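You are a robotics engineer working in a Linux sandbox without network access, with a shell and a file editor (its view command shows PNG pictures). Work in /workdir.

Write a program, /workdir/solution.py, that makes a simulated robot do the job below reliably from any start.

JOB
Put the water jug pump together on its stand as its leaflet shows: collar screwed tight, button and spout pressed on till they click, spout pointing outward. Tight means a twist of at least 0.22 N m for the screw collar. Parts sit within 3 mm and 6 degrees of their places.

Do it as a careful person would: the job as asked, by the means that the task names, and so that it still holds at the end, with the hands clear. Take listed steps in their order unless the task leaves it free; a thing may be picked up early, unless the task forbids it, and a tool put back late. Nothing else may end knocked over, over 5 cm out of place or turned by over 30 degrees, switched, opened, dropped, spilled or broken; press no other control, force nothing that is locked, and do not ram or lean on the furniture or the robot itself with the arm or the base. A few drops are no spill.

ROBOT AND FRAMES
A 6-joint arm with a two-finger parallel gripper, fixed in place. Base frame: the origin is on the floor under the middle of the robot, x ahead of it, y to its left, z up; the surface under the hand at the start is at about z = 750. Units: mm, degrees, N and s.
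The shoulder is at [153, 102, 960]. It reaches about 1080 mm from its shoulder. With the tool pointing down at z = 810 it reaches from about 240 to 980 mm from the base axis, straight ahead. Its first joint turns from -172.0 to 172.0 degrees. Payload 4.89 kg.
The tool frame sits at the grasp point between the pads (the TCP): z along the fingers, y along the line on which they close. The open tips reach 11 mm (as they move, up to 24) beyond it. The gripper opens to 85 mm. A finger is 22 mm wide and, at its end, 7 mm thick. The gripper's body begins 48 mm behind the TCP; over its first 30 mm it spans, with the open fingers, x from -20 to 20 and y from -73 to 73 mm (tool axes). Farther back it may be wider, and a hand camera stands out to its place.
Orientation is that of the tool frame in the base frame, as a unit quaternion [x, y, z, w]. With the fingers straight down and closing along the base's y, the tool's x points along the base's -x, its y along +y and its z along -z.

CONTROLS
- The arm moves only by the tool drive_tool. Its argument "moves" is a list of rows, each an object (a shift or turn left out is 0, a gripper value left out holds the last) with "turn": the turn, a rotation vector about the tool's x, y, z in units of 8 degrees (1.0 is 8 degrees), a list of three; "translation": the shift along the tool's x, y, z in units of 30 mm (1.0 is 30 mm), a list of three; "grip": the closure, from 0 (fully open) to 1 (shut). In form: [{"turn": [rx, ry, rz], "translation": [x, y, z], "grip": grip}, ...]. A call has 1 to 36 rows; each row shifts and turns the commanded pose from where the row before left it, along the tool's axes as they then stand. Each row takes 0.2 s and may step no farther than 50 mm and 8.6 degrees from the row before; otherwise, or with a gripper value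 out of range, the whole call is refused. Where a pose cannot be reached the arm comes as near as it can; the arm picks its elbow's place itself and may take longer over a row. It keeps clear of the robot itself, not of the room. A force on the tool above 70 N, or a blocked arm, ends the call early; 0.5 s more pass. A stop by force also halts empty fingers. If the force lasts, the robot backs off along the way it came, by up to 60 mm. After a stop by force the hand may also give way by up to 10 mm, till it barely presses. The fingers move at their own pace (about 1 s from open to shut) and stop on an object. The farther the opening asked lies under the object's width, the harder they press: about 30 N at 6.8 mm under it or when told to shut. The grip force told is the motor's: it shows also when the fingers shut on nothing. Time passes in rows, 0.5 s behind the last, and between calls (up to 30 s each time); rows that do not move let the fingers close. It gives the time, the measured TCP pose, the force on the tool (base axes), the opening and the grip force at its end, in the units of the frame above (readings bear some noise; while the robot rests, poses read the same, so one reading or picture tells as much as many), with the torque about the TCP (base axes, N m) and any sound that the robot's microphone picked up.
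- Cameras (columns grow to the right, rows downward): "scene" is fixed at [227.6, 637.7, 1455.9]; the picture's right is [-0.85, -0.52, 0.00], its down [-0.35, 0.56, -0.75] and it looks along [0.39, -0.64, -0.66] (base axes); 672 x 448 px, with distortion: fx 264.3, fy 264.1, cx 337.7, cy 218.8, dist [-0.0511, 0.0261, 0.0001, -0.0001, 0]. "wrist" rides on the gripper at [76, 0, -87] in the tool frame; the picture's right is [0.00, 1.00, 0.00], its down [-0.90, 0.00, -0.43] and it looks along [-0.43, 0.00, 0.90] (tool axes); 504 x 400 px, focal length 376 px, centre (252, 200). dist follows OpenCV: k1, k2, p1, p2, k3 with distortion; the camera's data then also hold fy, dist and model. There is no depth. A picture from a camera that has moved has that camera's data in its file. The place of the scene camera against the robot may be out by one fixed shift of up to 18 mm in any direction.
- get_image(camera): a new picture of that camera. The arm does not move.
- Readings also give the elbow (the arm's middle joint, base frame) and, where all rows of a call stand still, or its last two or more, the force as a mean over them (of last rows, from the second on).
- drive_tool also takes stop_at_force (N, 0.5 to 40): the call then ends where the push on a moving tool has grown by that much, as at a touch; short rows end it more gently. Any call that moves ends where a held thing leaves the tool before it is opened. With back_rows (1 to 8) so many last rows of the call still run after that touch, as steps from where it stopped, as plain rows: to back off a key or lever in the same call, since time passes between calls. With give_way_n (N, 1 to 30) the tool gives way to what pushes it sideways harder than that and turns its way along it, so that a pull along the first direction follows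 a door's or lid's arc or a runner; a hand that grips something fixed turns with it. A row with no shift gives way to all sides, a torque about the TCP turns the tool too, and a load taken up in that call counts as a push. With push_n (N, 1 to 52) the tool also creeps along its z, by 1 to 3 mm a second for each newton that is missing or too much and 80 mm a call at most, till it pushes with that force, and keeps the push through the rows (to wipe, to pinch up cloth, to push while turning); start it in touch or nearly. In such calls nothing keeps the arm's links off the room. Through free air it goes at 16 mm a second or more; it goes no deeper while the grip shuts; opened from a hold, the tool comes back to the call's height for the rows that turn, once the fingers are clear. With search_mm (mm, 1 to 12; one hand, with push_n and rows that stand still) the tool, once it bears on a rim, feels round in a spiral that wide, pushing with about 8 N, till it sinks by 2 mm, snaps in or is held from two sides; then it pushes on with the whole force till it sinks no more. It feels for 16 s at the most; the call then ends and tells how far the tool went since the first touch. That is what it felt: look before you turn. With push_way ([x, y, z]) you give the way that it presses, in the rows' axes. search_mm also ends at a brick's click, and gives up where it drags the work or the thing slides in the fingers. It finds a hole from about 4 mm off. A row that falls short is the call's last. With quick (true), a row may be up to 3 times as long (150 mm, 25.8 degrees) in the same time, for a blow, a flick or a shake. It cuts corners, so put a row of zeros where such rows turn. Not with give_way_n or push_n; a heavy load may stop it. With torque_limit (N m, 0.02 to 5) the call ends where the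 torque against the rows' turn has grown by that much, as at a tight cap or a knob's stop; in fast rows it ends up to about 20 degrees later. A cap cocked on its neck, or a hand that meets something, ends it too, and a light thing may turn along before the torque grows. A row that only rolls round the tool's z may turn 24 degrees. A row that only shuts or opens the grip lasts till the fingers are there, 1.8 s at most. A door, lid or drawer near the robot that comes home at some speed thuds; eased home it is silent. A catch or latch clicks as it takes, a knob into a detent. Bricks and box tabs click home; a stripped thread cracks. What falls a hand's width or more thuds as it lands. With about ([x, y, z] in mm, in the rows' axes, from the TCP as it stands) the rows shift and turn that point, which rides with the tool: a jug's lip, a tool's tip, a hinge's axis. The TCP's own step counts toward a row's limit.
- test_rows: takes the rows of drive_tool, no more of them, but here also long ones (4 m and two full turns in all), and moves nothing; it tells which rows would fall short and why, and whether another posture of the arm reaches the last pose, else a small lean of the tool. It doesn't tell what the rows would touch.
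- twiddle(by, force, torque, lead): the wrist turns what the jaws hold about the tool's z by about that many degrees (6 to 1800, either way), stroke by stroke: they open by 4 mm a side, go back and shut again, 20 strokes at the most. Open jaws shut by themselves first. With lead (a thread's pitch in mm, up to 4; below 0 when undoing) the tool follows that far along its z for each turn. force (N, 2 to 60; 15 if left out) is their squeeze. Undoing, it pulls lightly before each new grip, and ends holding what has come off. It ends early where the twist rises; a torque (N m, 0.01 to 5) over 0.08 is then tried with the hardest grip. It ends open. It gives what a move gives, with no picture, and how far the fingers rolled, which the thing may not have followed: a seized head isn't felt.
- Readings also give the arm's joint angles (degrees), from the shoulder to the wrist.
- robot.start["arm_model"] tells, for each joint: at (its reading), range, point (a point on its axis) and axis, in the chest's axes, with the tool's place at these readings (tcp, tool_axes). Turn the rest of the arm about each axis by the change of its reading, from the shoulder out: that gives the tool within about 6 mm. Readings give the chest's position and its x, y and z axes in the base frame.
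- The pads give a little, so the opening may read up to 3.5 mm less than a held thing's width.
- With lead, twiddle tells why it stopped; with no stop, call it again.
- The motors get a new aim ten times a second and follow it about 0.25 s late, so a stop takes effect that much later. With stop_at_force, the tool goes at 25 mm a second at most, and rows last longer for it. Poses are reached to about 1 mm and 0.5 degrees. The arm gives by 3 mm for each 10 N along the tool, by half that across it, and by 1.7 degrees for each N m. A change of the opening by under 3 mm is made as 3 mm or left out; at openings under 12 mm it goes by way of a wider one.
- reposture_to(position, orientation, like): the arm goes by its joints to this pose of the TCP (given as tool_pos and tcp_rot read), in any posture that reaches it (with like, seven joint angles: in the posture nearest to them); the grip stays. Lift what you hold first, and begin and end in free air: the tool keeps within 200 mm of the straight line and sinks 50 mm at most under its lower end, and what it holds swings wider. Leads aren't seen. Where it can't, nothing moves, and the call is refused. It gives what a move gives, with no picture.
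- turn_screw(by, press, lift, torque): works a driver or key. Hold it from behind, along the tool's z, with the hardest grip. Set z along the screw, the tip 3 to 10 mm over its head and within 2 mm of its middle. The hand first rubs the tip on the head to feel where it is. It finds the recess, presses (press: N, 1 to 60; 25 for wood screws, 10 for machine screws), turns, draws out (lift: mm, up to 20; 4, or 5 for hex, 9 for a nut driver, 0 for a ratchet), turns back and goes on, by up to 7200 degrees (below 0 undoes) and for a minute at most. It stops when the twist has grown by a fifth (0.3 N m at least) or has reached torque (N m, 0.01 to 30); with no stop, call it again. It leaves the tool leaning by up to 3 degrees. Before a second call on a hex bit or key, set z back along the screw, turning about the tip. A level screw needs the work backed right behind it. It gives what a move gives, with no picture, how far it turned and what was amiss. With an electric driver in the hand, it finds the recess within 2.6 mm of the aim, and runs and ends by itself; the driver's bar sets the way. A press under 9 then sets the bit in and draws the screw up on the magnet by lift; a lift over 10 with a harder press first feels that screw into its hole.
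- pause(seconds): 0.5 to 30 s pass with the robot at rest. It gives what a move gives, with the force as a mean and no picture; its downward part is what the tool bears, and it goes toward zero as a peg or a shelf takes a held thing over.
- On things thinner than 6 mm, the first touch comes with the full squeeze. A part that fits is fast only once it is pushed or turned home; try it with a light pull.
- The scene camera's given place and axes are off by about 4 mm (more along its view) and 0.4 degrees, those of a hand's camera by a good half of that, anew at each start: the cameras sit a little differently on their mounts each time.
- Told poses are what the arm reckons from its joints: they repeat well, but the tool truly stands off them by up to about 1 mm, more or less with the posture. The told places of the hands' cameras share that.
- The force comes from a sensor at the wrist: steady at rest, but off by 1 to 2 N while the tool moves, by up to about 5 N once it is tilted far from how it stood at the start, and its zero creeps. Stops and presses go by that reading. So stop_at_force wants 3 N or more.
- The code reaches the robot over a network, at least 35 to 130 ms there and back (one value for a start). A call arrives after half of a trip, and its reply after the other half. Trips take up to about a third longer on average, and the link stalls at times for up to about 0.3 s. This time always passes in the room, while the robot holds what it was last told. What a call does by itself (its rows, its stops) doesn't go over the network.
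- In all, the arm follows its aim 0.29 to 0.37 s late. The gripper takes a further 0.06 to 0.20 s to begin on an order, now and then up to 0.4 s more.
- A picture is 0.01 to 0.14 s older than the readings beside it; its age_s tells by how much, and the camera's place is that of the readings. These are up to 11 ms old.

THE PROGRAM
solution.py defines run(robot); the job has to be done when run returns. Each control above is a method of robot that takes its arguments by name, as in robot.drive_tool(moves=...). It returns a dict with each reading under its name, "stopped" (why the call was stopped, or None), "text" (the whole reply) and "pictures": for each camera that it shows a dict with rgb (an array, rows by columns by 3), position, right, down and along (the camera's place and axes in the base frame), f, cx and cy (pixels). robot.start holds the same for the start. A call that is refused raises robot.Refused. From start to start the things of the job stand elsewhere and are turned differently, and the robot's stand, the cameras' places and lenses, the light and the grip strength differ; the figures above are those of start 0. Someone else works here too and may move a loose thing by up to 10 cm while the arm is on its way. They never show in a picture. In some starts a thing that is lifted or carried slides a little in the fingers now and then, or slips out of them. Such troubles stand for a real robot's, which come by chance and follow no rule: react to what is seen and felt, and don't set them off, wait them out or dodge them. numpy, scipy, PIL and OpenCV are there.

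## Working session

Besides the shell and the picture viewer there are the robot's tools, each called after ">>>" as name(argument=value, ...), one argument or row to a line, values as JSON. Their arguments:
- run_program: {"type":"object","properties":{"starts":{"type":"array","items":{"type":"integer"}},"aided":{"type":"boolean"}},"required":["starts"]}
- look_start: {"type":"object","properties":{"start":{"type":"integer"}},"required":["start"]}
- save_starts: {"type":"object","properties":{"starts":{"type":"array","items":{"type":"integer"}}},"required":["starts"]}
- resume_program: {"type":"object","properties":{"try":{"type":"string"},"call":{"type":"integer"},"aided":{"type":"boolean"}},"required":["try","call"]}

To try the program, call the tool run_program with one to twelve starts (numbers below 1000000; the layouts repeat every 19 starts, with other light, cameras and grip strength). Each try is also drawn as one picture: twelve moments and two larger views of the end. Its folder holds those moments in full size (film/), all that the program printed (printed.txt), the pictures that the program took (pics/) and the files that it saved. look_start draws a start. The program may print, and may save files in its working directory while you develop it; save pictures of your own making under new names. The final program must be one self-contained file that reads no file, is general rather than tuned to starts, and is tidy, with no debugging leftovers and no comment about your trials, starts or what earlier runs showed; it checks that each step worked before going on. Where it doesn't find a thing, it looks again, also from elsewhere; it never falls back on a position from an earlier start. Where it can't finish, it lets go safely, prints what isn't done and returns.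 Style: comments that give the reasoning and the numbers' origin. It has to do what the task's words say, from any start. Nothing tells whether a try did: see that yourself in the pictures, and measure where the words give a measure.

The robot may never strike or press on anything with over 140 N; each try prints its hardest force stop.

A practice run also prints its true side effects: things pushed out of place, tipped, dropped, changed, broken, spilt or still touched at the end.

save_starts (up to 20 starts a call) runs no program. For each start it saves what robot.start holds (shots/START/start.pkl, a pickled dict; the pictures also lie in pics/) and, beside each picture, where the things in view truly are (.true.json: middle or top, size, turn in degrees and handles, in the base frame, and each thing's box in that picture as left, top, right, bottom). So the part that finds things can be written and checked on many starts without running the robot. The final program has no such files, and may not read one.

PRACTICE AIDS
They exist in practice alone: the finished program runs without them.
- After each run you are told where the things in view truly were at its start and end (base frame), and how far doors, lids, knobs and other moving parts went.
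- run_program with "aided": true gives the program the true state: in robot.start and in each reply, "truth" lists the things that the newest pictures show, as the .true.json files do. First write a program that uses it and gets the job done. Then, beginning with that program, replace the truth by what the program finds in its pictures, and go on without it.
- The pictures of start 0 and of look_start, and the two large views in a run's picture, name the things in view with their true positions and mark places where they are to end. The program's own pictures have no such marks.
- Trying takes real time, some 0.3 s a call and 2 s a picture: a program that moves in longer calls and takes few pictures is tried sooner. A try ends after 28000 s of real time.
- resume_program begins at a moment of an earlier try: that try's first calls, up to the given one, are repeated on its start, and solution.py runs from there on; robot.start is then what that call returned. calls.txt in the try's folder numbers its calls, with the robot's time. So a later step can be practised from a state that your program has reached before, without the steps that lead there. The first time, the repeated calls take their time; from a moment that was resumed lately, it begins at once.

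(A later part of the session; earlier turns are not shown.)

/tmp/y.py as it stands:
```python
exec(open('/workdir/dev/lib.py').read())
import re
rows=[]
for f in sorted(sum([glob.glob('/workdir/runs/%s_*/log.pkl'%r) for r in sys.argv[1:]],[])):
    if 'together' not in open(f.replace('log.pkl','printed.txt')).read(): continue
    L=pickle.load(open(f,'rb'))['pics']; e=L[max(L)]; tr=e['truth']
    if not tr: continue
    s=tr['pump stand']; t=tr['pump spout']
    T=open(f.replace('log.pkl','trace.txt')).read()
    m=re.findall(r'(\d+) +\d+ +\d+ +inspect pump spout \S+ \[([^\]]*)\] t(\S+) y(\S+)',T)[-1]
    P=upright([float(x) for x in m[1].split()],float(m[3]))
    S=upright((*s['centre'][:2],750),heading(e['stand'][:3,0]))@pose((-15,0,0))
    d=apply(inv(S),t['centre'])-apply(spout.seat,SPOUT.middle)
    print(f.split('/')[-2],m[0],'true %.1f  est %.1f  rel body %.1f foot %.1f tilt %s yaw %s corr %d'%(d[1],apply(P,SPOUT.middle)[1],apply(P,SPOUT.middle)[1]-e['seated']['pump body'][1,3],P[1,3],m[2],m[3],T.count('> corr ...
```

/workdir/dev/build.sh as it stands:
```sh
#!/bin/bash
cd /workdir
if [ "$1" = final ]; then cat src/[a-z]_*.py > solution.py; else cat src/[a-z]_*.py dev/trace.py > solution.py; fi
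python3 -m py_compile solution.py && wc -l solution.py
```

```bash
cd /workdir && export OMP_NUM_THREADS=1; df -h /workdir | tail -1; python3 dev/t_inner.py 045; python3 /tmp/y.py 045; grep -h "explore  stand" runs/045_*/trace.txt | cut -c1-160 | grep -v "missing \[\]"; grep -n "gone" runs/045_start182/trace.txt | head
```

```text
/dev/vda        252G  4.2G   78G   6% /
neck bung     n=12 aside med 1.0 max 1.4 | dz 0.0..0.0 | tilt max 0 | yaw max 0 []
pump body     n=12 aside med 0.4 max 1.3 | dz -0.5..-0.5 | tilt max 0 | yaw max 2 []
riser tube    n=12 aside med 1.1 max 2.0 | dz 0.0..0.0 | tilt max 0 | yaw max 0 []
valve ring    n=12 aside med 1.1 max 2.0 | dz 0.0..0.0 | tilt max 0 | yaw max 0 []
pump spring   n=12 aside med 1.4 max 2.9 | dz 0.5..0.5 | tilt max 0 | yaw max 0 [('045_start184', 107, [2.9, 0.5, 0.0, -0.0])]
pump bellows  n=12 aside med 0.9 max 1.2 | dz 0.0..0.0 | tilt max 0 | yaw max 0 []
screw collar  n=12 aside med 1.0 max 1.2 | dz 0.0..0.0 | tilt max 0 | yaw max 0 []
press button  n=12 aside med 0.9 max 1.2 | dz 0.5..0.5 | tilt max 0 | yaw max 0 []
pump spout    n=12 aside med 1.2 max 2.6 | dz 0.6..0.6 | tilt max 0 | yaw max 1 []
045_start182 489 true 0.2  est 0.1  rel body 1.3 foot 0.1 tilt 0.0 yaw 0 corr 1
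045_start183 401 true 1.0  est 1.1  rel body -0.1 foot 1.1 tilt 0.0 yaw 0 corr 0
045_start184 451 true 0.1  est 0.7  rel body 1.4 foot 0.1 tilt 0.0 yaw 1 corr 1
045_start185 420 true 2.2  est 1.6  rel body 2.0 foot 1.0 tilt 0.0 yaw 1 corr 0
045_start186 469 true 1.2  est 0.6  rel body 1.7 foot 0.6 tilt 0.0 yaw 0 corr 1
045_start187 457 true 1.8  est 1.8  rel body 0.7 foot 1.2 tilt 0.0 yaw 1 corr 0
045_start188 499 true 1.3  est 1.5  rel body 1.4 foot 0.9 tilt 0.0 yaw 1 corr 1
045_start189 451 true -0.1  est -0.3  rel body 0.7 foot -0.3 tilt 0.0 yaw 0 corr 1
045_start190 430 true 0.8  est 0.8  rel body -0.2 foot 0.8 tilt 0.0 yaw 0 corr 0
045_start191 703 true 1.4  est 1.0  rel body 1.0 foot 1.0 tilt 0.0 yaw -0 corr 0
045_start192 417 true 1.9  est 1.7  rel body 0.7 foot 1.1 tilt 0.0 yaw 1 corr 0
045_start193 468 true -0.6  est -0.3  rel body 0.9 foot -0.3 tilt 0.0 yaw -0 corr 1
  35  16   52 explore  stand [628.9 -65.5 750. ] t0.0 y-92 mount [ 1.3  2.  -6.6] boards 2 missing ['pump spring']
48: 187  53   74   follow_stand  gone 1.7
50: 199  55   74   follow_stand () gone 1.7
107: 377  89   87     follow_stand () gone 1.1
133: 448 104   93   follow_stand  gone 1.2
```

>>> run_program(
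  starts=[194,195,196,197,198,199,200,201,202,203,204,205],
  aided=true,
)

```text
start 194: the program ran to its end; ended at 734 s after 396 calls; force stops 0; side effects: none; picture: runs/046_start194/film.png
truly, at the start (base frame, mm): pump stand middle [694.0, -214.0, 790.0], turned -88.0 degrees; neck bung middle [736.0, 156.0, 758.0], turned -77.0 degrees; pump body middle [529.0, 9.0, 781.0], turned -129.0 degrees; riser tube middle [678.0, -30.0, 792.0], turned 106.0 degrees; valve ring middle [920.0, 41.0, 757.0], turned -105.0 degrees; pump spring middle [508.0, -131.0, 782.0], turned -60.0 degrees; pump bellows middle [548.0, -224.0, 782.0], turned 7.0 degrees; screw collar middle [571.0, -661.0, 760.0], turned 96.0 degrees; press button middle [527.0, -455.0, 759.0], turned -165.0 degrees; pump spout middle [738.0, -470.0, 808.0], turned -88.0 degrees; pump parts board middle [665.0, 15.0, 770.0], turned -90.0 degrees; pump leaflet middle [914.0, -219.0, 883.0], turned -89.0 degrees
truly, at the end (base frame, mm): pump stand middle [694.0, -214.0, 790.0], turned -88.0 degrees; pump body middle [694.0, -219.0, 821.0], turned -87.0 degrees; pump bellows middle [694.0, -198.0, 876.0], turned 23.0 degrees; screw collar middle [693.0, -199.0, 847.0], turned -42.0 degrees; press button middle [694.0, -198.0, 908.0], turned -134.0 degrees; pump spout middle [698.0, -296.0, 866.0], turned -87.0 degrees; pump parts board middle [665.0, 15.0, 770.0], turned -90.0 degrees; pump leaflet middle [914.0, -219.0, 883.0], turned -89.0 degrees
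The pump is together.

start 195: the program ran to its end; ended at 707 s after 403 calls; force stops 0; side effects: none; picture: runs/046_start195/film.png
truly, at the start (base frame, mm): pump stand middle [675.0, 45.0, 790.0], turned -90.0 degrees; neck bung middle [718.0, 422.0, 758.0], turned 91.0 degrees; pump body middle [557.0, 233.0, 786.0], turned -174.0 degrees; riser tube middle [558.0, 134.0, 784.0], turned 167.0 degrees; valve ring middle [799.0, 284.0, 757.0], turned -2.0 degrees; pump spring middle [887.0, 325.0, 782.0], turned 142.0 degrees; pump bellows middle [585.0, -285.0, 790.0], turned -16.0 degrees; screw collar middle [541.0, -33.0, 760.0], turned -117.0 degrees; press button middle [851.0, -281.0, 759.0], turned 166.0 degrees; pump spout middle [735.0, -282.0, 808.0], turned -95.0 degrees; spout board middle [683.0, -243.0, 764.0], turned -95.0 degrees
truly, at the end (base frame, mm): pump stand middle [675.0, 45.0, 790.0], turned -90.0 degrees; pump body middle [675.0, 40.0, 821.0], turned -90.0 degrees; pump bellows middle [675.0, 61.0, 876.0], turned 11.0 degrees; screw collar middle [675.0, 61.0, 847.0], turned 56.0 degrees; press button middle [675.0, 61.0, 908.0], turned -165.0 degrees; pump spout middle [675.0, -36.0, 866.0], turned -91.0 degrees; pump parts board middle [665.0, 265.0, 770.0], turned -90.0 degrees; pump leaflet middle [915.0, 14.0, 883.0], turned -87.0 degrees
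The pump is together.

start 196: the program ran to its end; ended at 770 s after 428 calls; force stops 0; side effects: none; picture: runs/046_start196/film.png
truly, at the start (base frame, mm): pump stand middle [742.0, 71.0, 790.0], turned -103.0 degrees; neck bung middle [747.0, 303.0, 766.0], turned -78.0 degrees; pump body middle [644.0, 314.0, 786.0], turned -72.0 degrees; riser tube middle [873.0, 476.0, 784.0], turned -48.0 degrees; valve ring middle [757.0, 219.0, 765.0], turned -38.0 degrees; pump bellows middle [815.0, -124.0, 790.0], turned -19.0 degrees; screw collar middle [681.0, -149.0, 768.0], turned -2.0 degrees; press button middle [545.0, -190.0, 759.0], turned 25.0 degrees; pump spout middle [772.0, -216.0, 808.0], turned -90.0 degrees; pump parts board middle [715.0, 315.0, 770.0], turned -90.0 degrees
truly, at the end (base frame, mm): pump stand middle [742.0, 71.0, 790.0], turned -103.0 degrees; pump body middle [741.0, 65.0, 821.0], turned -103.0 degrees; pump bellows middle [746.0, 85.0, 876.0], turned -24.0 degrees; screw collar middle [746.0, 85.0, 847.0], turned -157.0 degrees; press button middle [746.0, 85.0, 908.0], turned 56.0 degrees; pump spout middle [724.0, -9.0, 866.0], turned -103.0 degrees; pump leaflet middle [974.0, 66.0, 883.0], turned -90.0 degrees; pump parts board middle [715.0, 315.0, 770.0], turned -90.0 degrees; spout board middle [717.0, -182.0, 764.0], turned -90.0 degrees
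Trying again: the valve ring slipped out of the fingers
The pump is together.

start 197: the program ran to its end; ended at 755 s after 408 calls; force stops 0; side effects: none; picture: runs/046_start197/film.png
truly, at the start (base frame, mm): pump stand middle [731.0, 333.0, 790.0], turned -37.0 degrees; neck bung middle [503.0, 253.0, 758.0], turned 140.0 degrees; pump body middle [401.0, 464.0, 783.0], turned -61.0 degrees; riser tube middle [493.0, 666.0, 784.0], turned 103.0 degrees; valve ring middle [414.0, 573.0, 757.0], turned 60.0 degrees; pump spring middle [548.0, 523.0, 790.0], turned -59.0 degrees; pump bellows middle [815.0, 75.0, 790.0], turned -155.0 degrees; screw collar middle [744.0, 116.0, 764.0], turned -55.0 degrees; press button middle [604.0, 236.0, 759.0], turned -146.0 degrees; pump spout middle [961.0, 149.0, 808.0], turned -40.0 degrees; pump parts board middle [549.0, 478.0, 770.0], turned -49.0 degrees; spout board middle [899.0, 129.0, 764.0], turned -40.0 degrees
truly, at the end (base frame, mm): pump stand middle [731.0, 333.0, 790.0], turned -37.0 degrees; pump body middle [736.0, 329.0, 821.0], turned -37.0 degrees; pump bellows middle [720.0, 341.0, 876.0], turned -132.0 degrees; screw collar middle [720.0, 341.0, 847.0], turned 134.0 degrees; press button middle [720.0, 341.0, 908.0], turned -131.0 degrees; pump spout middle [798.0, 284.0, 866.0], turned -35.0 degrees; pump leaflet middle [845.0, 503.0, 883.0], turned -45.0 degrees; pump parts board middle [549.0, 478.0, 770.0], turned -49.0 degrees
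The pump is together.

start 198: the program ran to its end; ended at 743 s after 401 calls; force stops 0; side effects: none; picture: runs/046_start198/film.png
truly, at the start (base frame, mm): pump stand middle [631.0, -27.0, 790.0], turned -96.0 degrees; neck bung middle [420.0, 189.0, 758.0], turned 9.0 degrees; pump body middle [662.0, 171.0, 786.0], turned 62.0 degrees; riser tube middle [664.0, 301.0, 792.0], turned 39.0 degrees; valve ring middle [549.0, 337.0, 757.0], turned 65.0 degrees; pump spring middle [514.0, 32.0, 782.0], turned -10.0 degrees; pump bellows middle [672.0, -199.0, 790.0], turned 85.0 degrees; screw collar middle [463.0, -265.0, 760.0], turned 167.0 degrees; press button middle [616.0, -325.0, 767.0], turned 73.0 degrees; pump spout middle [691.0, -314.0, 808.0], turned -93.0 degrees; pump parts board middle [629.0, 204.0, 770.0], turned -89.0 degrees; pump leaflet middle [878.0, 3.0, 883.0], turned -91.0 degrees
truly, at the end (base frame, mm): pump stand middle [631.0, -27.0, 790.0], turned -96.0 degrees; pump body middle [631.0, -33.0, 821.0], turned -95.0 degrees; pump bellows middle [633.0, -11.0, 876.0], turned 101.0 degrees; screw collar middle [633.0, -12.0, 847.0], turned 23.0 degrees; press button middle [633.0, -11.0, 908.0], turned 89.0 degrees; pump spout middle [624.0, -109.0, 866.0], turned -96.0 degrees; pump leaflet middle [878.0, 3.0, 883.0], turned -91.0 degrees; pump parts board middle [629.0, 204.0, 770.0], turned -89.0 degrees
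The pump is together.

start 199: the program ran to its end; ended at 779 s after 450 calls; force stops 0; side effects: none; picture: runs/046_start199/film.png
truly, at the start (base frame, mm): pump stand middle [778.0, -16.0, 790.0], turned -99.0 degrees; neck bung middle [939.0, 423.0, 758.0], turned 114.0 degrees; pump body middle [580.0, 246.0, 778.0], turned -114.0 degrees; riser tube middle [644.0, -6.0, 784.0], turned 39.0 degrees; valve ring middle [872.0, 244.0, 762.0], turned 78.0 degrees; pump spring middle [569.0, 96.0, 782.0], turned -178.0 degrees; pump bellows middle [908.0, -256.0, 772.0], turned -92.0 degrees; screw collar middle [527.0, -185.0, 760.0], turned 169.0 degrees; press button middle [701.0, -272.0, 767.0], turned 10.0 degrees; pump spout middle [810.0, -298.0, 808.0], turned -91.0 degrees; pump parts board middle [765.0, 215.0, 770.0], turned -90.0 degrees
truly, at the end (base frame, mm): pump stand middle [778.0, -16.0, 790.0], turned -99.0 degrees; pump body middle [778.0, -22.0, 821.0], turned -99.0 degrees; pump bellows middle [781.0, -2.0, 876.0], turned -71.0 degrees; screw collar middle [781.0, -2.0, 847.0], turned 14.0 degrees; press button middle [781.0, -2.0, 908.0], turned 40.0 degrees; pump spout middle [766.0, -97.0, 866.0], turned -98.0 degrees; pump parts board middle [765.0, 215.0, 770.0], turned -90.0 degrees; pump leaflet middle [1022.0, -44.0, 883.0], turned -87.0 degrees; spout board middle [756.0, -263.0, 764.0], turned -91.0 degrees
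The pump is together.

start 200: the program ran to its end; ended at 725 s after 407 calls; force stops 0; side effects: none; picture: runs/046_start200/film.png
truly, at the start (base frame, mm): pump stand middle [552.0, 544.0, 790.0], turned -45.0 degrees; neck bung middle [317.0, 908.0, 758.0], turned 145.0 degrees; pump body middle [375.0, 605.0, 786.0], turned 135.0 degrees; riser tube middle [457.0, 942.0, 784.0], turned -26.0 degrees; valve ring middle [363.0, 781.0, 765.0], turned -2.0 degrees; pump spring middle [664.0, 476.0, 782.0], turned 125.0 degrees; pump bellows middle [554.0, 249.0, 782.0], turned 150.0 degrees; screw collar middle [659.0, 278.0, 768.0], turned 69.0 degrees; press button middle [749.0, 228.0, 767.0], turned 109.0 degrees; pump spout middle [792.0, 368.0, 808.0], turned -45.0 degrees; pump parts board middle [389.0, 693.0, 770.0], turned -45.0 degrees; pump leaflet middle [704.0, 715.0, 883.0], turned -42.0 degrees
truly, at the end (base frame, mm): pump stand middle [552.0, 544.0, 790.0], turned -45.0 degrees; pump body middle [556.0, 540.0, 821.0], turned -46.0 degrees; pump bellows middle [541.0, 555.0, 876.0], turned 179.0 degrees; screw collar middle [542.0, 555.0, 847.0], turned -131.0 degrees; press button middle [541.0, 555.0, 908.0], turned -160.0 degrees; pump spout middle [608.0, 485.0, 866.0], turned -46.0 degrees; pump leaflet middle [704.0, 715.0, 883.0], turned -42.0 degrees; pump parts board middle [389.0, 693.0, 770.0], turned -45.0 degrees
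The pump is together.

start 201: the program ran to its end; ended at 870 s after 472 calls; force stops 0; side effects: none; picture: runs/046_start201/film.png
truly, at the start (base frame, mm): pump stand middle [646.0, -25.0, 790.0], turned -97.0 degrees; neck bung middle [631.0, 379.0, 758.0], turned 140.0 degrees; pump body middle [474.0, 29.0, 778.0], turned -145.0 degrees; riser tube middle [546.0, 207.0, 792.0], turned 146.0 degrees; valve ring middle [778.0, 267.0, 757.0], turned -103.0 degrees; pump spring middle [660.0, 216.0, 790.0], turned -165.0 degrees; pump bellows middle [631.0, -203.0, 790.0], turned 160.0 degrees; screw collar middle [524.0, -194.0, 765.0], turned -55.0 degrees; press button middle [544.0, -465.0, 759.0], turned -152.0 degrees; pump spout middle [696.0, -297.0, 808.0], turned -92.0 degrees; pump parts board middle [606.0, 205.0, 770.0], turned -89.0 degrees
truly, at the end (base frame, mm): pump stand middle [646.0, -25.0, 790.0], turned -97.0 degrees; pump body middle [645.0, -31.0, 821.0], turned -97.0 degrees; pump bellows middle [648.0, -12.0, 876.0], turned 172.0 degrees; screw collar middle [647.0, -11.0, 847.0], turned 94.0 degrees; press button middle [648.0, -12.0, 908.0], turned -108.0 degrees; pump spout middle [636.0, -107.0, 866.0], turned -97.0 degrees; pump leaflet middle [878.0, -22.0, 883.0], turned -90.0 degrees; pump parts board middle [606.0, 205.0, 770.0], turned -89.0 degrees; spout board middle [642.0, -261.0, 764.0], turned -92.0 degrees
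The pump is together.

start 202: the program ran to its end; ended at 757 s after 436 calls; force stops 0; side effects: none; picture: runs/046_start202/film.png
truly, at the start (base frame, mm): pump stand middle [625.0, -5.0, 790.0], turned -90.0 degrees; neck bung middle [626.0, 328.0, 763.0], turned 72.0 degrees; pump body middle [445.0, -102.0, 778.0], turned 133.0 degrees; riser tube middle [626.0, 400.0, 784.0], turned 10.0 degrees; valve ring middle [733.0, 40.0, 757.0], turned 3.0 degrees; pump spring middle [474.0, 49.0, 782.0], turned 61.0 degrees; pump bellows middle [612.0, -166.0, 790.0], turned 102.0 degrees; screw collar middle [448.0, -233.0, 760.0], turned -1.0 degrees; press button middle [530.0, -346.0, 767.0], turned 128.0 degrees; pump spout middle [679.0, -291.0, 808.0], turned -91.0 degrees; pump parts board middle [615.0, 215.0, 770.0], turned -90.0 degrees
truly, at the end (base frame, mm): pump stand middle [625.0, -5.0, 790.0], turned -90.0 degrees; pump body middle [625.0, -11.0, 821.0], turned -89.0 degrees; pump bellows middle [626.0, 11.0, 876.0], turned 112.0 degrees; screw collar middle [625.0, 10.0, 847.0], turned -156.0 degrees; press button middle [626.0, 11.0, 908.0], turned 164.0 degrees; pump spout middle [625.0, -87.0, 866.0], turned -90.0 degrees; pump parts board middle [615.0, 215.0, 770.0], turned -90.0 degrees; pump leaflet middle [870.0, -10.0, 883.0], turned -88.0 degrees
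Trying again: the press button slipped out of the fingers
The pump is together.

start 203: the program ran to its end; ended at 751 s after 425 calls; force stops 0; side effects: none; picture: runs/046_start203/film.png
truly, at the start (base frame, mm): pump stand middle [613.0, 83.0, 790.0], turned -84.0 degrees; neck bung middle [499.0, 400.0, 764.0], turned 93.0 degrees; pump body middle [557.0, 257.0, 786.0], turned -6.0 degrees; riser tube middle [577.0, 493.0, 784.0], turned -96.0 degrees; valve ring middle [404.0, 232.0, 757.0], turned -40.0 degrees; pump spring middle [715.0, 496.0, 782.0], turned -104.0 degrees; pump bellows middle [632.0, -323.0, 782.0], turned 56.0 degrees; screw collar middle [585.0, -73.0, 768.0], turned -163.0 degrees; press button middle [479.0, -193.0, 759.0], turned -89.0 degrees; pump spout middle [670.0, -199.0, 808.0], turned -90.0 degrees; spout board middle [615.0, -165.0, 764.0], turned -90.0 degrees
truly, at the end (base frame, mm): pump stand middle [565.0, 62.0, 790.0], turned -86.0 degrees; pump body middle [565.0, 56.0, 821.0], turned -86.0 degrees; pump bellows middle [564.0, 77.0, 876.0], turned 100.0 degrees; screw collar middle [564.0, 77.0, 847.0], turned 55.0 degrees; press button middle [564.0, 77.0, 908.0], turned -90.0 degrees; pump spout middle [571.0, -20.0, 866.0], turned -85.0 degrees; spout board middle [614.0, -165.0, 764.0], turned -90.0 degrees
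The pump is together.

start 204: the program ran to its end; ended at 975 s after 572 calls; force stops 0; side effects: none; picture: runs/046_start204/film.png
truly, at the start (base frame, mm): pump stand middle [652.0, 84.0, 790.0], turned -96.0 degrees; neck bung middle [683.0, 525.0, 758.0], turned 90.0 degrees; pump body middle [568.0, 265.0, 786.0], turned 96.0 degrees; riser tube middle [438.0, 277.0, 784.0], turned 75.0 degrees; valve ring middle [780.0, 328.0, 757.0], turned 76.0 degrees; pump spring middle [497.0, 161.0, 782.0], turned -57.0 degrees; pump bellows middle [531.0, -226.0, 790.0], turned -80.0 degrees; screw collar middle [419.0, -186.0, 760.0], turned 152.0 degrees; press button middle [458.0, -87.0, 759.0], turned -167.0 degrees; pump spout middle [670.0, -199.0, 808.0], turned -90.0 degrees; spout board middle [615.0, -165.0, 764.0], turned -90.0 degrees
truly, at the end (base frame, mm): pump stand middle [652.0, 84.0, 790.0], turned -96.0 degrees; pump body middle [651.0, 78.0, 821.0], turned -95.0 degrees; pump bellows middle [653.0, 98.0, 876.0], turned -48.0 degrees; screw collar middle [653.0, 98.0, 847.0], turned 11.0 degrees; press button middle [653.0, 98.0, 908.0], turned -135.0 degrees; pump spout middle [643.0, 2.0, 866.0], turned -97.0 degrees; pump leaflet middle [876.0, 86.0, 883.0], turned -91.0 degrees; pump parts board middle [615.0, 315.0, 770.0], turned -90.0 degrees; spout board middle [616.0, -165.0, 764.0], turned -90.0 degrees
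Trying again: the riser tube slipped out of the fingers
Trying again: the fingers did not close on the valve ring
The pump is together.

start 205: the program ran to its end; ended at 854 s after 472 calls; force stops 0; side effects: none; picture: runs/046_start205/film.png
truly, at the start (base frame, mm): pump stand middle [702.0, 122.0, 790.0], turned -98.0 degrees; neck bung middle [812.0, 491.0, 758.0], turned 49.0 degrees; pump body middle [531.0, 311.0, 781.0], turned 145.0 degrees; riser tube middle [733.0, 563.0, 784.0], turned 142.0 degrees; valve ring middle [629.0, 540.0, 757.0], turned -17.0 degrees; pump spring middle [664.0, 404.0, 790.0], turned 47.0 degrees; pump bellows middle [617.0, -60.0, 790.0], turned 36.0 degrees; screw collar middle [842.0, -135.0, 760.0], turned -91.0 degrees; press button middle [621.0, -170.0, 767.0], turned 85.0 degrees; pump spout middle [698.0, -134.0, 808.0], turned -90.0 degrees; pump parts board middle [665.0, 365.0, 770.0], turned -90.0 degrees
truly, at the end (base frame, mm): pump stand middle [627.0, 143.0, 790.0], turned -98.0 degrees; pump body middle [626.0, 137.0, 821.0], turned -97.0 degrees; pump bellows middle [629.0, 157.0, 876.0], turned 66.0 degrees; screw collar middle [629.0, 157.0, 847.0], turned 126.0 degrees; press button middle [629.0, 157.0, 908.0], turned 116.0 degrees; pump spout middle [616.0, 61.0, 866.0], turned -97.0 degrees; spout board middle [643.0, -99.0, 764.0], turned -90.0 degrees; pump parts board middle [665.0, 365.0, 770.0], turned -90.0 degrees
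Trying again: the riser tube slipped out of the fingers
The pump is together.
```

```bash
cd /workdir && export OMP_NUM_THREADS=1; python3 dev/t_inner.py 046; dev/build.sh final; cat src/a_geom.py src/b_shape.py src/d_hand.py; awk 'length>120' solution.py; grep -nE "truth|open\(|pickle|start [0-9]|trial|earlier|TODO|debug" solution.py; python3 -m pyflakes solution.py 2>&1 | head
```

```text
neck bung     n=12 aside med 0.9 max 1.4 | dz 0.0..0.0 | tilt max 0 | yaw max 0 []
pump body     n=12 aside med 0.4 max 1.0 | dz -0.5..-0.5 | tilt max 0 | yaw max 1 []
riser tube    n=12 aside med 1.0 max 1.4 | dz 0.0..0.0 | tilt max 0 | yaw max 0 []
valve ring    n=12 aside med 1.1 max 2.0 | dz 0.0..0.0 | tilt max 0 | yaw max 0 []
pump spring   n=12 aside med 1.5 max 2.2 | dz 0.5..0.5 | tilt max 0 | yaw max 0 []
pump bellows  n=12 aside med 1.1 max 1.9 | dz 0.0..0.0 | tilt max 0 | yaw max 0 []
screw collar  n=12 aside med 0.9 max 1.4 | dz 0.0..0.0 | tilt max 0 | yaw max 0 []
press button  n=12 aside med 1.1 max 1.9 | dz 0.5..0.5 | tilt max 0 | yaw max 0 []
pump spout    n=12 aside med 1.1 max 2.6 | dz 0.6..0.6 | tilt max 0 | yaw max 2 []
1832 solution.py
"""Puts the water jug pump together on its stand, in the order of its leaflet.

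The hand camera finds the leaflet, the stand and the nine parts by fitting their shapes to the edges in its
pictures. Each part is taken, measured in the fingers, lined up over the pump, felt down onto its seat, and
looked at again before the next one. The collar is screwed down by its torque; button and spout are pushed
until they click. A step that fails is tried anew from what the camera then shows.
"""
import re
from contextlib import suppress
from functools import cached_property, lru_cache
from itertools import cycle, product, takewhile

import cv2
import numpy as np
from scipy.spatial import cKDTree
from scipy.spatial.transform import Rotation

# ---------------------------------------------------------------------------
# Poses are 4 x 4 matrices; lengths in mm, angles in degrees.
# ---------------------------------------------------------------------------
EX, EY, EZ = np.eye(3)
TABLE = 750.0  # height of the work surface, as the task gives it


def pose(at=(0, 0, 0), turn=None):
    m = np.eye(4)
    m[:3, 3] = at
    if turn is not None:
        m[:3, :3] = turn
    return m


def spin(vector):
    return cv2.Rodrigues(np.radians(np.asarray(vector, float)))[0]


def turn_of(matrix):
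    return Rotation.from_matrix(matrix[:3, :3]).as_rotvec(degrees=True)


def inv(m):
    return pose(-m[:3, :3].T @ m[:3, 3], m[:3, :3].T)


def apply(m, points):
    return np.asarray(points, float) @ m[:3, :3].T + m[:3, 3]


def norm(v):
    return np.linalg.norm(v, axis=-1)


def unit(v):
    return v / np.maximum(norm(v), 1e-9)[..., None]


def wrap(angle):
    return (angle + 180.0) % 360.0 - 180.0


def heading(v):
    return float(np.degrees(np.arctan2(v[1], v[0])))


def angle_between(a, b):
    return float(np.degrees(np.arctan2(norm(np.cross(a, b)), a @ b)))


def swing(a, b):
    """The shortest turn that takes direction a to direction b."""
    return spin(unit(np.cross(a, b)) * angle_between(a, b))


def tilt_of(m):
    return angle_between(m[:3, 2], EZ)


def upright(at, yaw=0.0):
    return pose(at, spin(EZ * yaw))


def raised(m, by):
    return pose(EZ * by) @ m


def grid(xs, ys, zs=(0,)):
    return np.stack(np.meshgrid(xs, ys, zs, indexing="ij"), -1).reshape(-1, 3).astype(float)


# ---------------------------------------------------------------------------
# Shapes: what a thing's outline looks like from any side.
# ---------------------------------------------------------------------------
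class Shape:
    """A rigid thing made of turned pieces, prisms and pipes."""
    SPACING = 2.5  # between outline points, about 5 px in a close view

    def __init__(self, rough=0.0):
        self.rough = rough               # how far flutes and ribs stand out of the shape
        self.creases = np.zeros((0, 6))  # sharp edges: point, tangent
        self.hoops = np.zeros((0, 8))    # round walls: middle, axis, radius, slope
        self.skin = np.zeros((0, 3))     # points all over the surface
        self.solids = []
        self.thin = False
        self.round = True                # the same all round its z axis

    @cached_property
    def bounds(self):
        return np.array([self.skin.min(0) - 1.5, self.skin.max(0) + 1.5])

    @cached_property
    def middle(self):
        return self.bounds.mean(0)

    @cached_property
    def radius(self):
        return norm(self.skin - self.middle).max()

    def _along(self, a, b):
        count = max(1, round(norm(b - a) / self.SPACING))
        return a + ((np.arange(count) + 0.5) / count)[:, None] * (b - a)

    def _circle(self, radius):
        count = max(8, round(2 * np.pi * radius / self.SPACING))
        a = np.arange(count) * 2 * np.pi / count
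        return np.c_[np.cos(a), np.sin(a), 0 * a]

    @staticmethod
    def _section(polygon):
        """A test for points in a polygon that is shrunk by 0.5 mm, so that an edge does not hide itself."""
        low = polygon.min(0) - 2
        mask = np.zeros(((polygon.max(0) + 2 - low) * 4).astype(int)[::-1], np.uint8)
        cv2.fillPoly(mask, [np.round((polygon - low) * 4).astype(np.int32)], 1)
        mask = cv2.erode(mask, np.ones((5, 5), np.uint8)) > 0
        return lambda a, b: mask[np.clip((b - low[1]) * 4 + 0.5, 0, mask.shape[0] - 1).astype(int),
                                 np.clip((a - low[0]) * 4 + 0.5, 0, mask.shape[1] - 1).astype(int)]

    def lathe(self, profile, rims, at=(0, 0, 0)):
        """A turned piece. profile: (r, z) corners, anticlockwise; rims: those that show as edges."""
        profile, at = np.array(profile, float), np.array(at, float)
        for r, z in rims:
            u = self._circle(r)
            self.creases = np.r_[self.creases, np.c_[at + r * u + z * EZ, np.cross(EZ, u)]]
        for a, b in zip(profile, np.roll(profile, -1, 0)):
            for r, z in self._along(a, b):
                self.skin = np.r_[self.skin, at + r * self._circle(r) + z * EZ]
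                if r > 0 and b[1] - a[1] > 0.5 * norm(b - a) and norm(b - a) > 1.9:
                    self.hoops = np.r_[self.hoops, [[*(at + z * EZ), *EZ, r, (b[0] - a[0]) / (b[1] - a[1])]]]
        within = self._section(np.where(profile == 0, [-2, 0], profile))
        self.solids.append(lambda p: within(np.hypot(p[..., 0] - at[0], p[..., 1] - at[1]), p[..., 2] - at[2]))
        return self

    def lines(self, *corners):
        """Sharp edges from corner to corner."""
        for a, b in zip(np.array(corners[:-1], float), np.array(corners[1:], float)):
            points = self._along(a, b)
            self.creases = np.r_[self.creases, np.c_[points, 0 * points + unit(b - a)]]
        return self

    def prism(self, section, x0, x1):
        """A bar along x with the given (y, z) section."""
        section = np.c_[np.zeros(len(section)), section]
        for a, b in zip(section, np.roll(section, -1, 0)):
            self.lines(b + x0 * EX, a + x0 * EX, a + x1 * EX, b + x1 * EX)
            face = self._along(a, b)[:, None] + self._along(x0 * EX, x1 * EX)
            self.skin = np.r_[self.skin, face.reshape(-1, 3)]
        within = self._section(section[:, 1:])
        self.solids.append(lambda p: within(p[..., 1], p[..., 2]) & (p[..., 0] > x0 + 0.5) & (p[..., 0] < x1 - 0.5))
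        self.round = False
        return self

    def pipe(self, path, radius):
        """A round pipe along a line of points."""
        path = np.array(path, float)
        middles = []
        for a, b in zip(path[:-1], path[1:]):
            axis = unit(b - a)
            for middle in self._along(a, b):
                middles.append(middle)
                self.hoops = np.r_[self.hoops, [[*middle, *axis, radius, 0]]]
                self.skin = np.r_[self.skin, middle + radius * self._circle(radius) @ swing(EZ, axis).T]
        tree = cKDTree(middles[1:-1])
        self.solids.append(lambda p: tree.query(p, distance_upper_bound=radius)[0] < radius - 0.5)
        self.round = False
        return self

    def wire(self, path):
        """A wire: so thin that it shows as one line and hides nothing."""
        self.creases = np.c_[path, unit(np.gradient(path, axis=0))]
        self.skin, self.thin = path, True
        return self

    def holds(self, points):
        """Which points (shape's frame) lie in the material."""
        return np.any([solid(points) for solid in self.solids] + [np.zeros(points.shape[:-1], bool)], 0)

    def hides(self, points, eye):
        """Which points this shape hides from the eye (all in the shape's frame)."""
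        low, high = self.bounds
        ray = unit(eye - points)
        near, far = np.sort([(low - points) / (ray + 1e-9), (high - points) / (ray + 1e-9)], 0)
        near, far = np.maximum(near.max(1), 1.2), np.minimum(far.min(1), norm(eye - points))
        hidden, some = np.zeros(len(points), bool), far > near
        stride = max(1.2, self.radius / 40)
        if some.any():
            steps = np.minimum(near[some, None] + np.arange(0, (far - near).max(), stride), far[some, None])
            hidden[some] = self.holds(points[some, None] + steps[..., None] * ray[some, None]).any(1)
        return hidden

    def outline(self, eye):
        """Points and tangents of all edges that the eye (shape's frame) sees."""
        middle, axis, radius, slope = self.hoops[:, :3], self.hoops[:, 3:6], self.hoops[:, 6], self.hoops[:, 7]
        height = ((eye - middle) * axis).sum(1)
        across = eye - middle - height[:, None] * axis
        cosine = (radius + slope * height) / np.maximum(norm(across), 1e-6)  # where a ray grazes the wall
        grazed, edges = np.abs(cosine) < 0.95, [self.creases]
        for side in (1, -1):
            sine = side * np.sqrt(np.maximum(1 - cosine ** 2, 0))
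            out = cosine[:, None] * unit(across) + sine[:, None] * np.cross(axis, unit(across))
            edges.append(np.c_[middle + radius[:, None] * out, unit(axis + slope[:, None] * out)][grazed])
        edges = np.concatenate(edges)
        edges = edges[~self.hides(edges[:, :3], eye)]
        return edges[:, :3], edges[:, 3:]

    def sketch(self, eye):
        """A coarse outline for searching: some 70 points, kept in store for sight lines 12 degrees apart."""
        sight = eye - self.middle
        turn = spin(EZ * (heading(sight) if self.round else 0))
        points, tangents = self._sketch(tuple(np.round(5 * unit(sight @ turn))))
        return points @ turn.T, tangents @ turn.T

    @lru_cache(maxsize=None)
    def _sketch(self, sight):
        points, tangents = self.outline(self.middle + (300 + self.radius) * unit(np.array(sight)))
        some, apart = [], np.full(len(points), np.inf)
        while len(some) < min(len(points), 70):  # spread evenly, so that a small feature counts
            some.append(apart.argmax())
            apart = np.minimum(apart, norm(points - points[some[-1]]))
        return points[some], tangents[some]


# ---------------------------------------------------------------------------
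# The robot's own shape and reach.
# ---------------------------------------------------------------------------
DOWN = np.diag([-1.0, 1.0, -1.0])  # fingers down, camera towards the robot
FULL_GAP = 85.3
SHOULDER = np.array([60.0, 0.0, 960.0])  # where the first two joint axes cross (arm_model)
UPPER_ARM, FOREARM, SIDE_STEP, WRIST, HAND = 425.0, 392.0, 133.9, 100.0, 242.0  # link lengths (arm_model)


def tip_reach(gap):
    """How far the tips reach beyond the TCP: they swing on 55 mm links, 24 mm out when shut, 11 when open."""
    return 24.2 - 55 + np.sqrt(55 ** 2 - (gap / 2 - 7) ** 2)


def hand_boxes(gap):
    """The hand as boxes in the tool frame: low corners, high corners, and the room each wants round it.
    The sizes are the data sheet's and those seen in pictures. The two pads come first, the camera last."""
    tip, y = tip_reach(gap), gap / 2
    finger = [(11, y, y + 7.5, tip - 38, tip, 0.5),
              (8, y + 7, y + 16, tip - 20, tip - 8, 0.5),
              (9, y + 7, y + 23, tip - 38, tip - 20, 1),
              (19, max(7, y - 1), y + 32, tip - 52, tip - 38, 1),
              (20, max(7, y / 2 + 3), min(y + 44, 73), -50, tip - 52, 1)]
    boxes = [(-x, min(s * y0, s * y1), z0, x, max(s * y0, s * y1), z1, room)
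             for x, y0, y1, z0, z1, room in finger for s in (1, -1)]
    boxes += [(-20, -73, -90, 20, 73, -48, 1),
              (-39, -45, -195, 39, 45, -78, 3),
              (-62, -18, -140, -39, 18, -80, 3),
              (39, -26, -135, 110, 26, -70, 4)]
    boxes = np.array(boxes, float)
    return boxes[:, :3], boxes[:, 3:6], boxes[:, 6]


def posture(tcp, lenient=False):
    """For a tool pose: the angles of turret, pitch, side tilt and roll, and points along the wrist and
    forearm. Unless lenient, None where the arm, elbow up, does not get there with some travel to spare."""
    along = tcp[:3, 2]
    wrist = tcp[:3, 3] - HAND * along - SHOULDER
    turret = heading(wrist) - np.degrees(np.arcsin(SIDE_STEP / max(norm(wrist[:2]), SIDE_STEP)))
    out = np.array([np.cos(np.radians(turret)), np.sin(np.radians(turret)), 0])
    side = np.array([-out[1], out[0], 0])
    link = unit(np.cross(along, side))
    end = wrist - WRIST * link - SIDE_STEP * side
    span = norm(end)
    reach = (span ** 2 + UPPER_ARM ** 2 - FOREARM ** 2) / (2 * span)
    elbow = (reach * end + np.sqrt(max(UPPER_ARM ** 2 - reach ** 2, 0)) * np.cross(end, side)) / span
    roll = heading((-link @ tcp[:3, 0], link @ tcp[:3, 1]))
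    tilt = np.degrees(np.arcsin(along @ side))
    reached = 230 < span < UPPER_ARM + FOREARM - 8 and abs(roll) < 168 and norm(wrist[:2]) > 200 and end @ out > 60
    # Tilted by over 45 degrees towards the forearm, the camera meets it; a mast stands behind the elbow on the right.
    clear = -44 < tilt < 68 and elbow @ out > (-80 if turret > 15 else -230)
    if not (lenient or reached and clear):
        return None
    points = [wrist + 30 * along, wrist - 20 * along, wrist - WRIST * link + 10 * side,
              end + 60 * side, end, 0.75 * end + 0.25 * elbow, 0.5 * (end + elbow)]
    return np.array([turret, heading((link @ out, link[2])), tilt, roll]), SHOULDER + np.array(points)


def attitude(turret, pitch, tilt, roll):
    """The tool's orientation from the angles of posture()."""
    return spin(EZ * turret) @ spin(-EY * pitch) @ spin(EX * tilt) @ DOWN @ spin(EZ * roll)


def outward(point):
    """The heading from the robot's turret to a point."""
    return heading(point - SHOULDER)
634:    With ground, a function of points, each trial pose is set down on what lies under it."""
python3.13: No module named pyflakes
```

```bash
cd /workdir && sed -i 's/each trial pose is set down/each pose is set down/' src/e_vision.py && dev/build.sh final && md5sum solution.py && rm -rf src_047 && cp -r src src_047
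```

```text
1832 solution.py
9d9b1eed2e0267b3d02678ab41c3527b  solution.py
```

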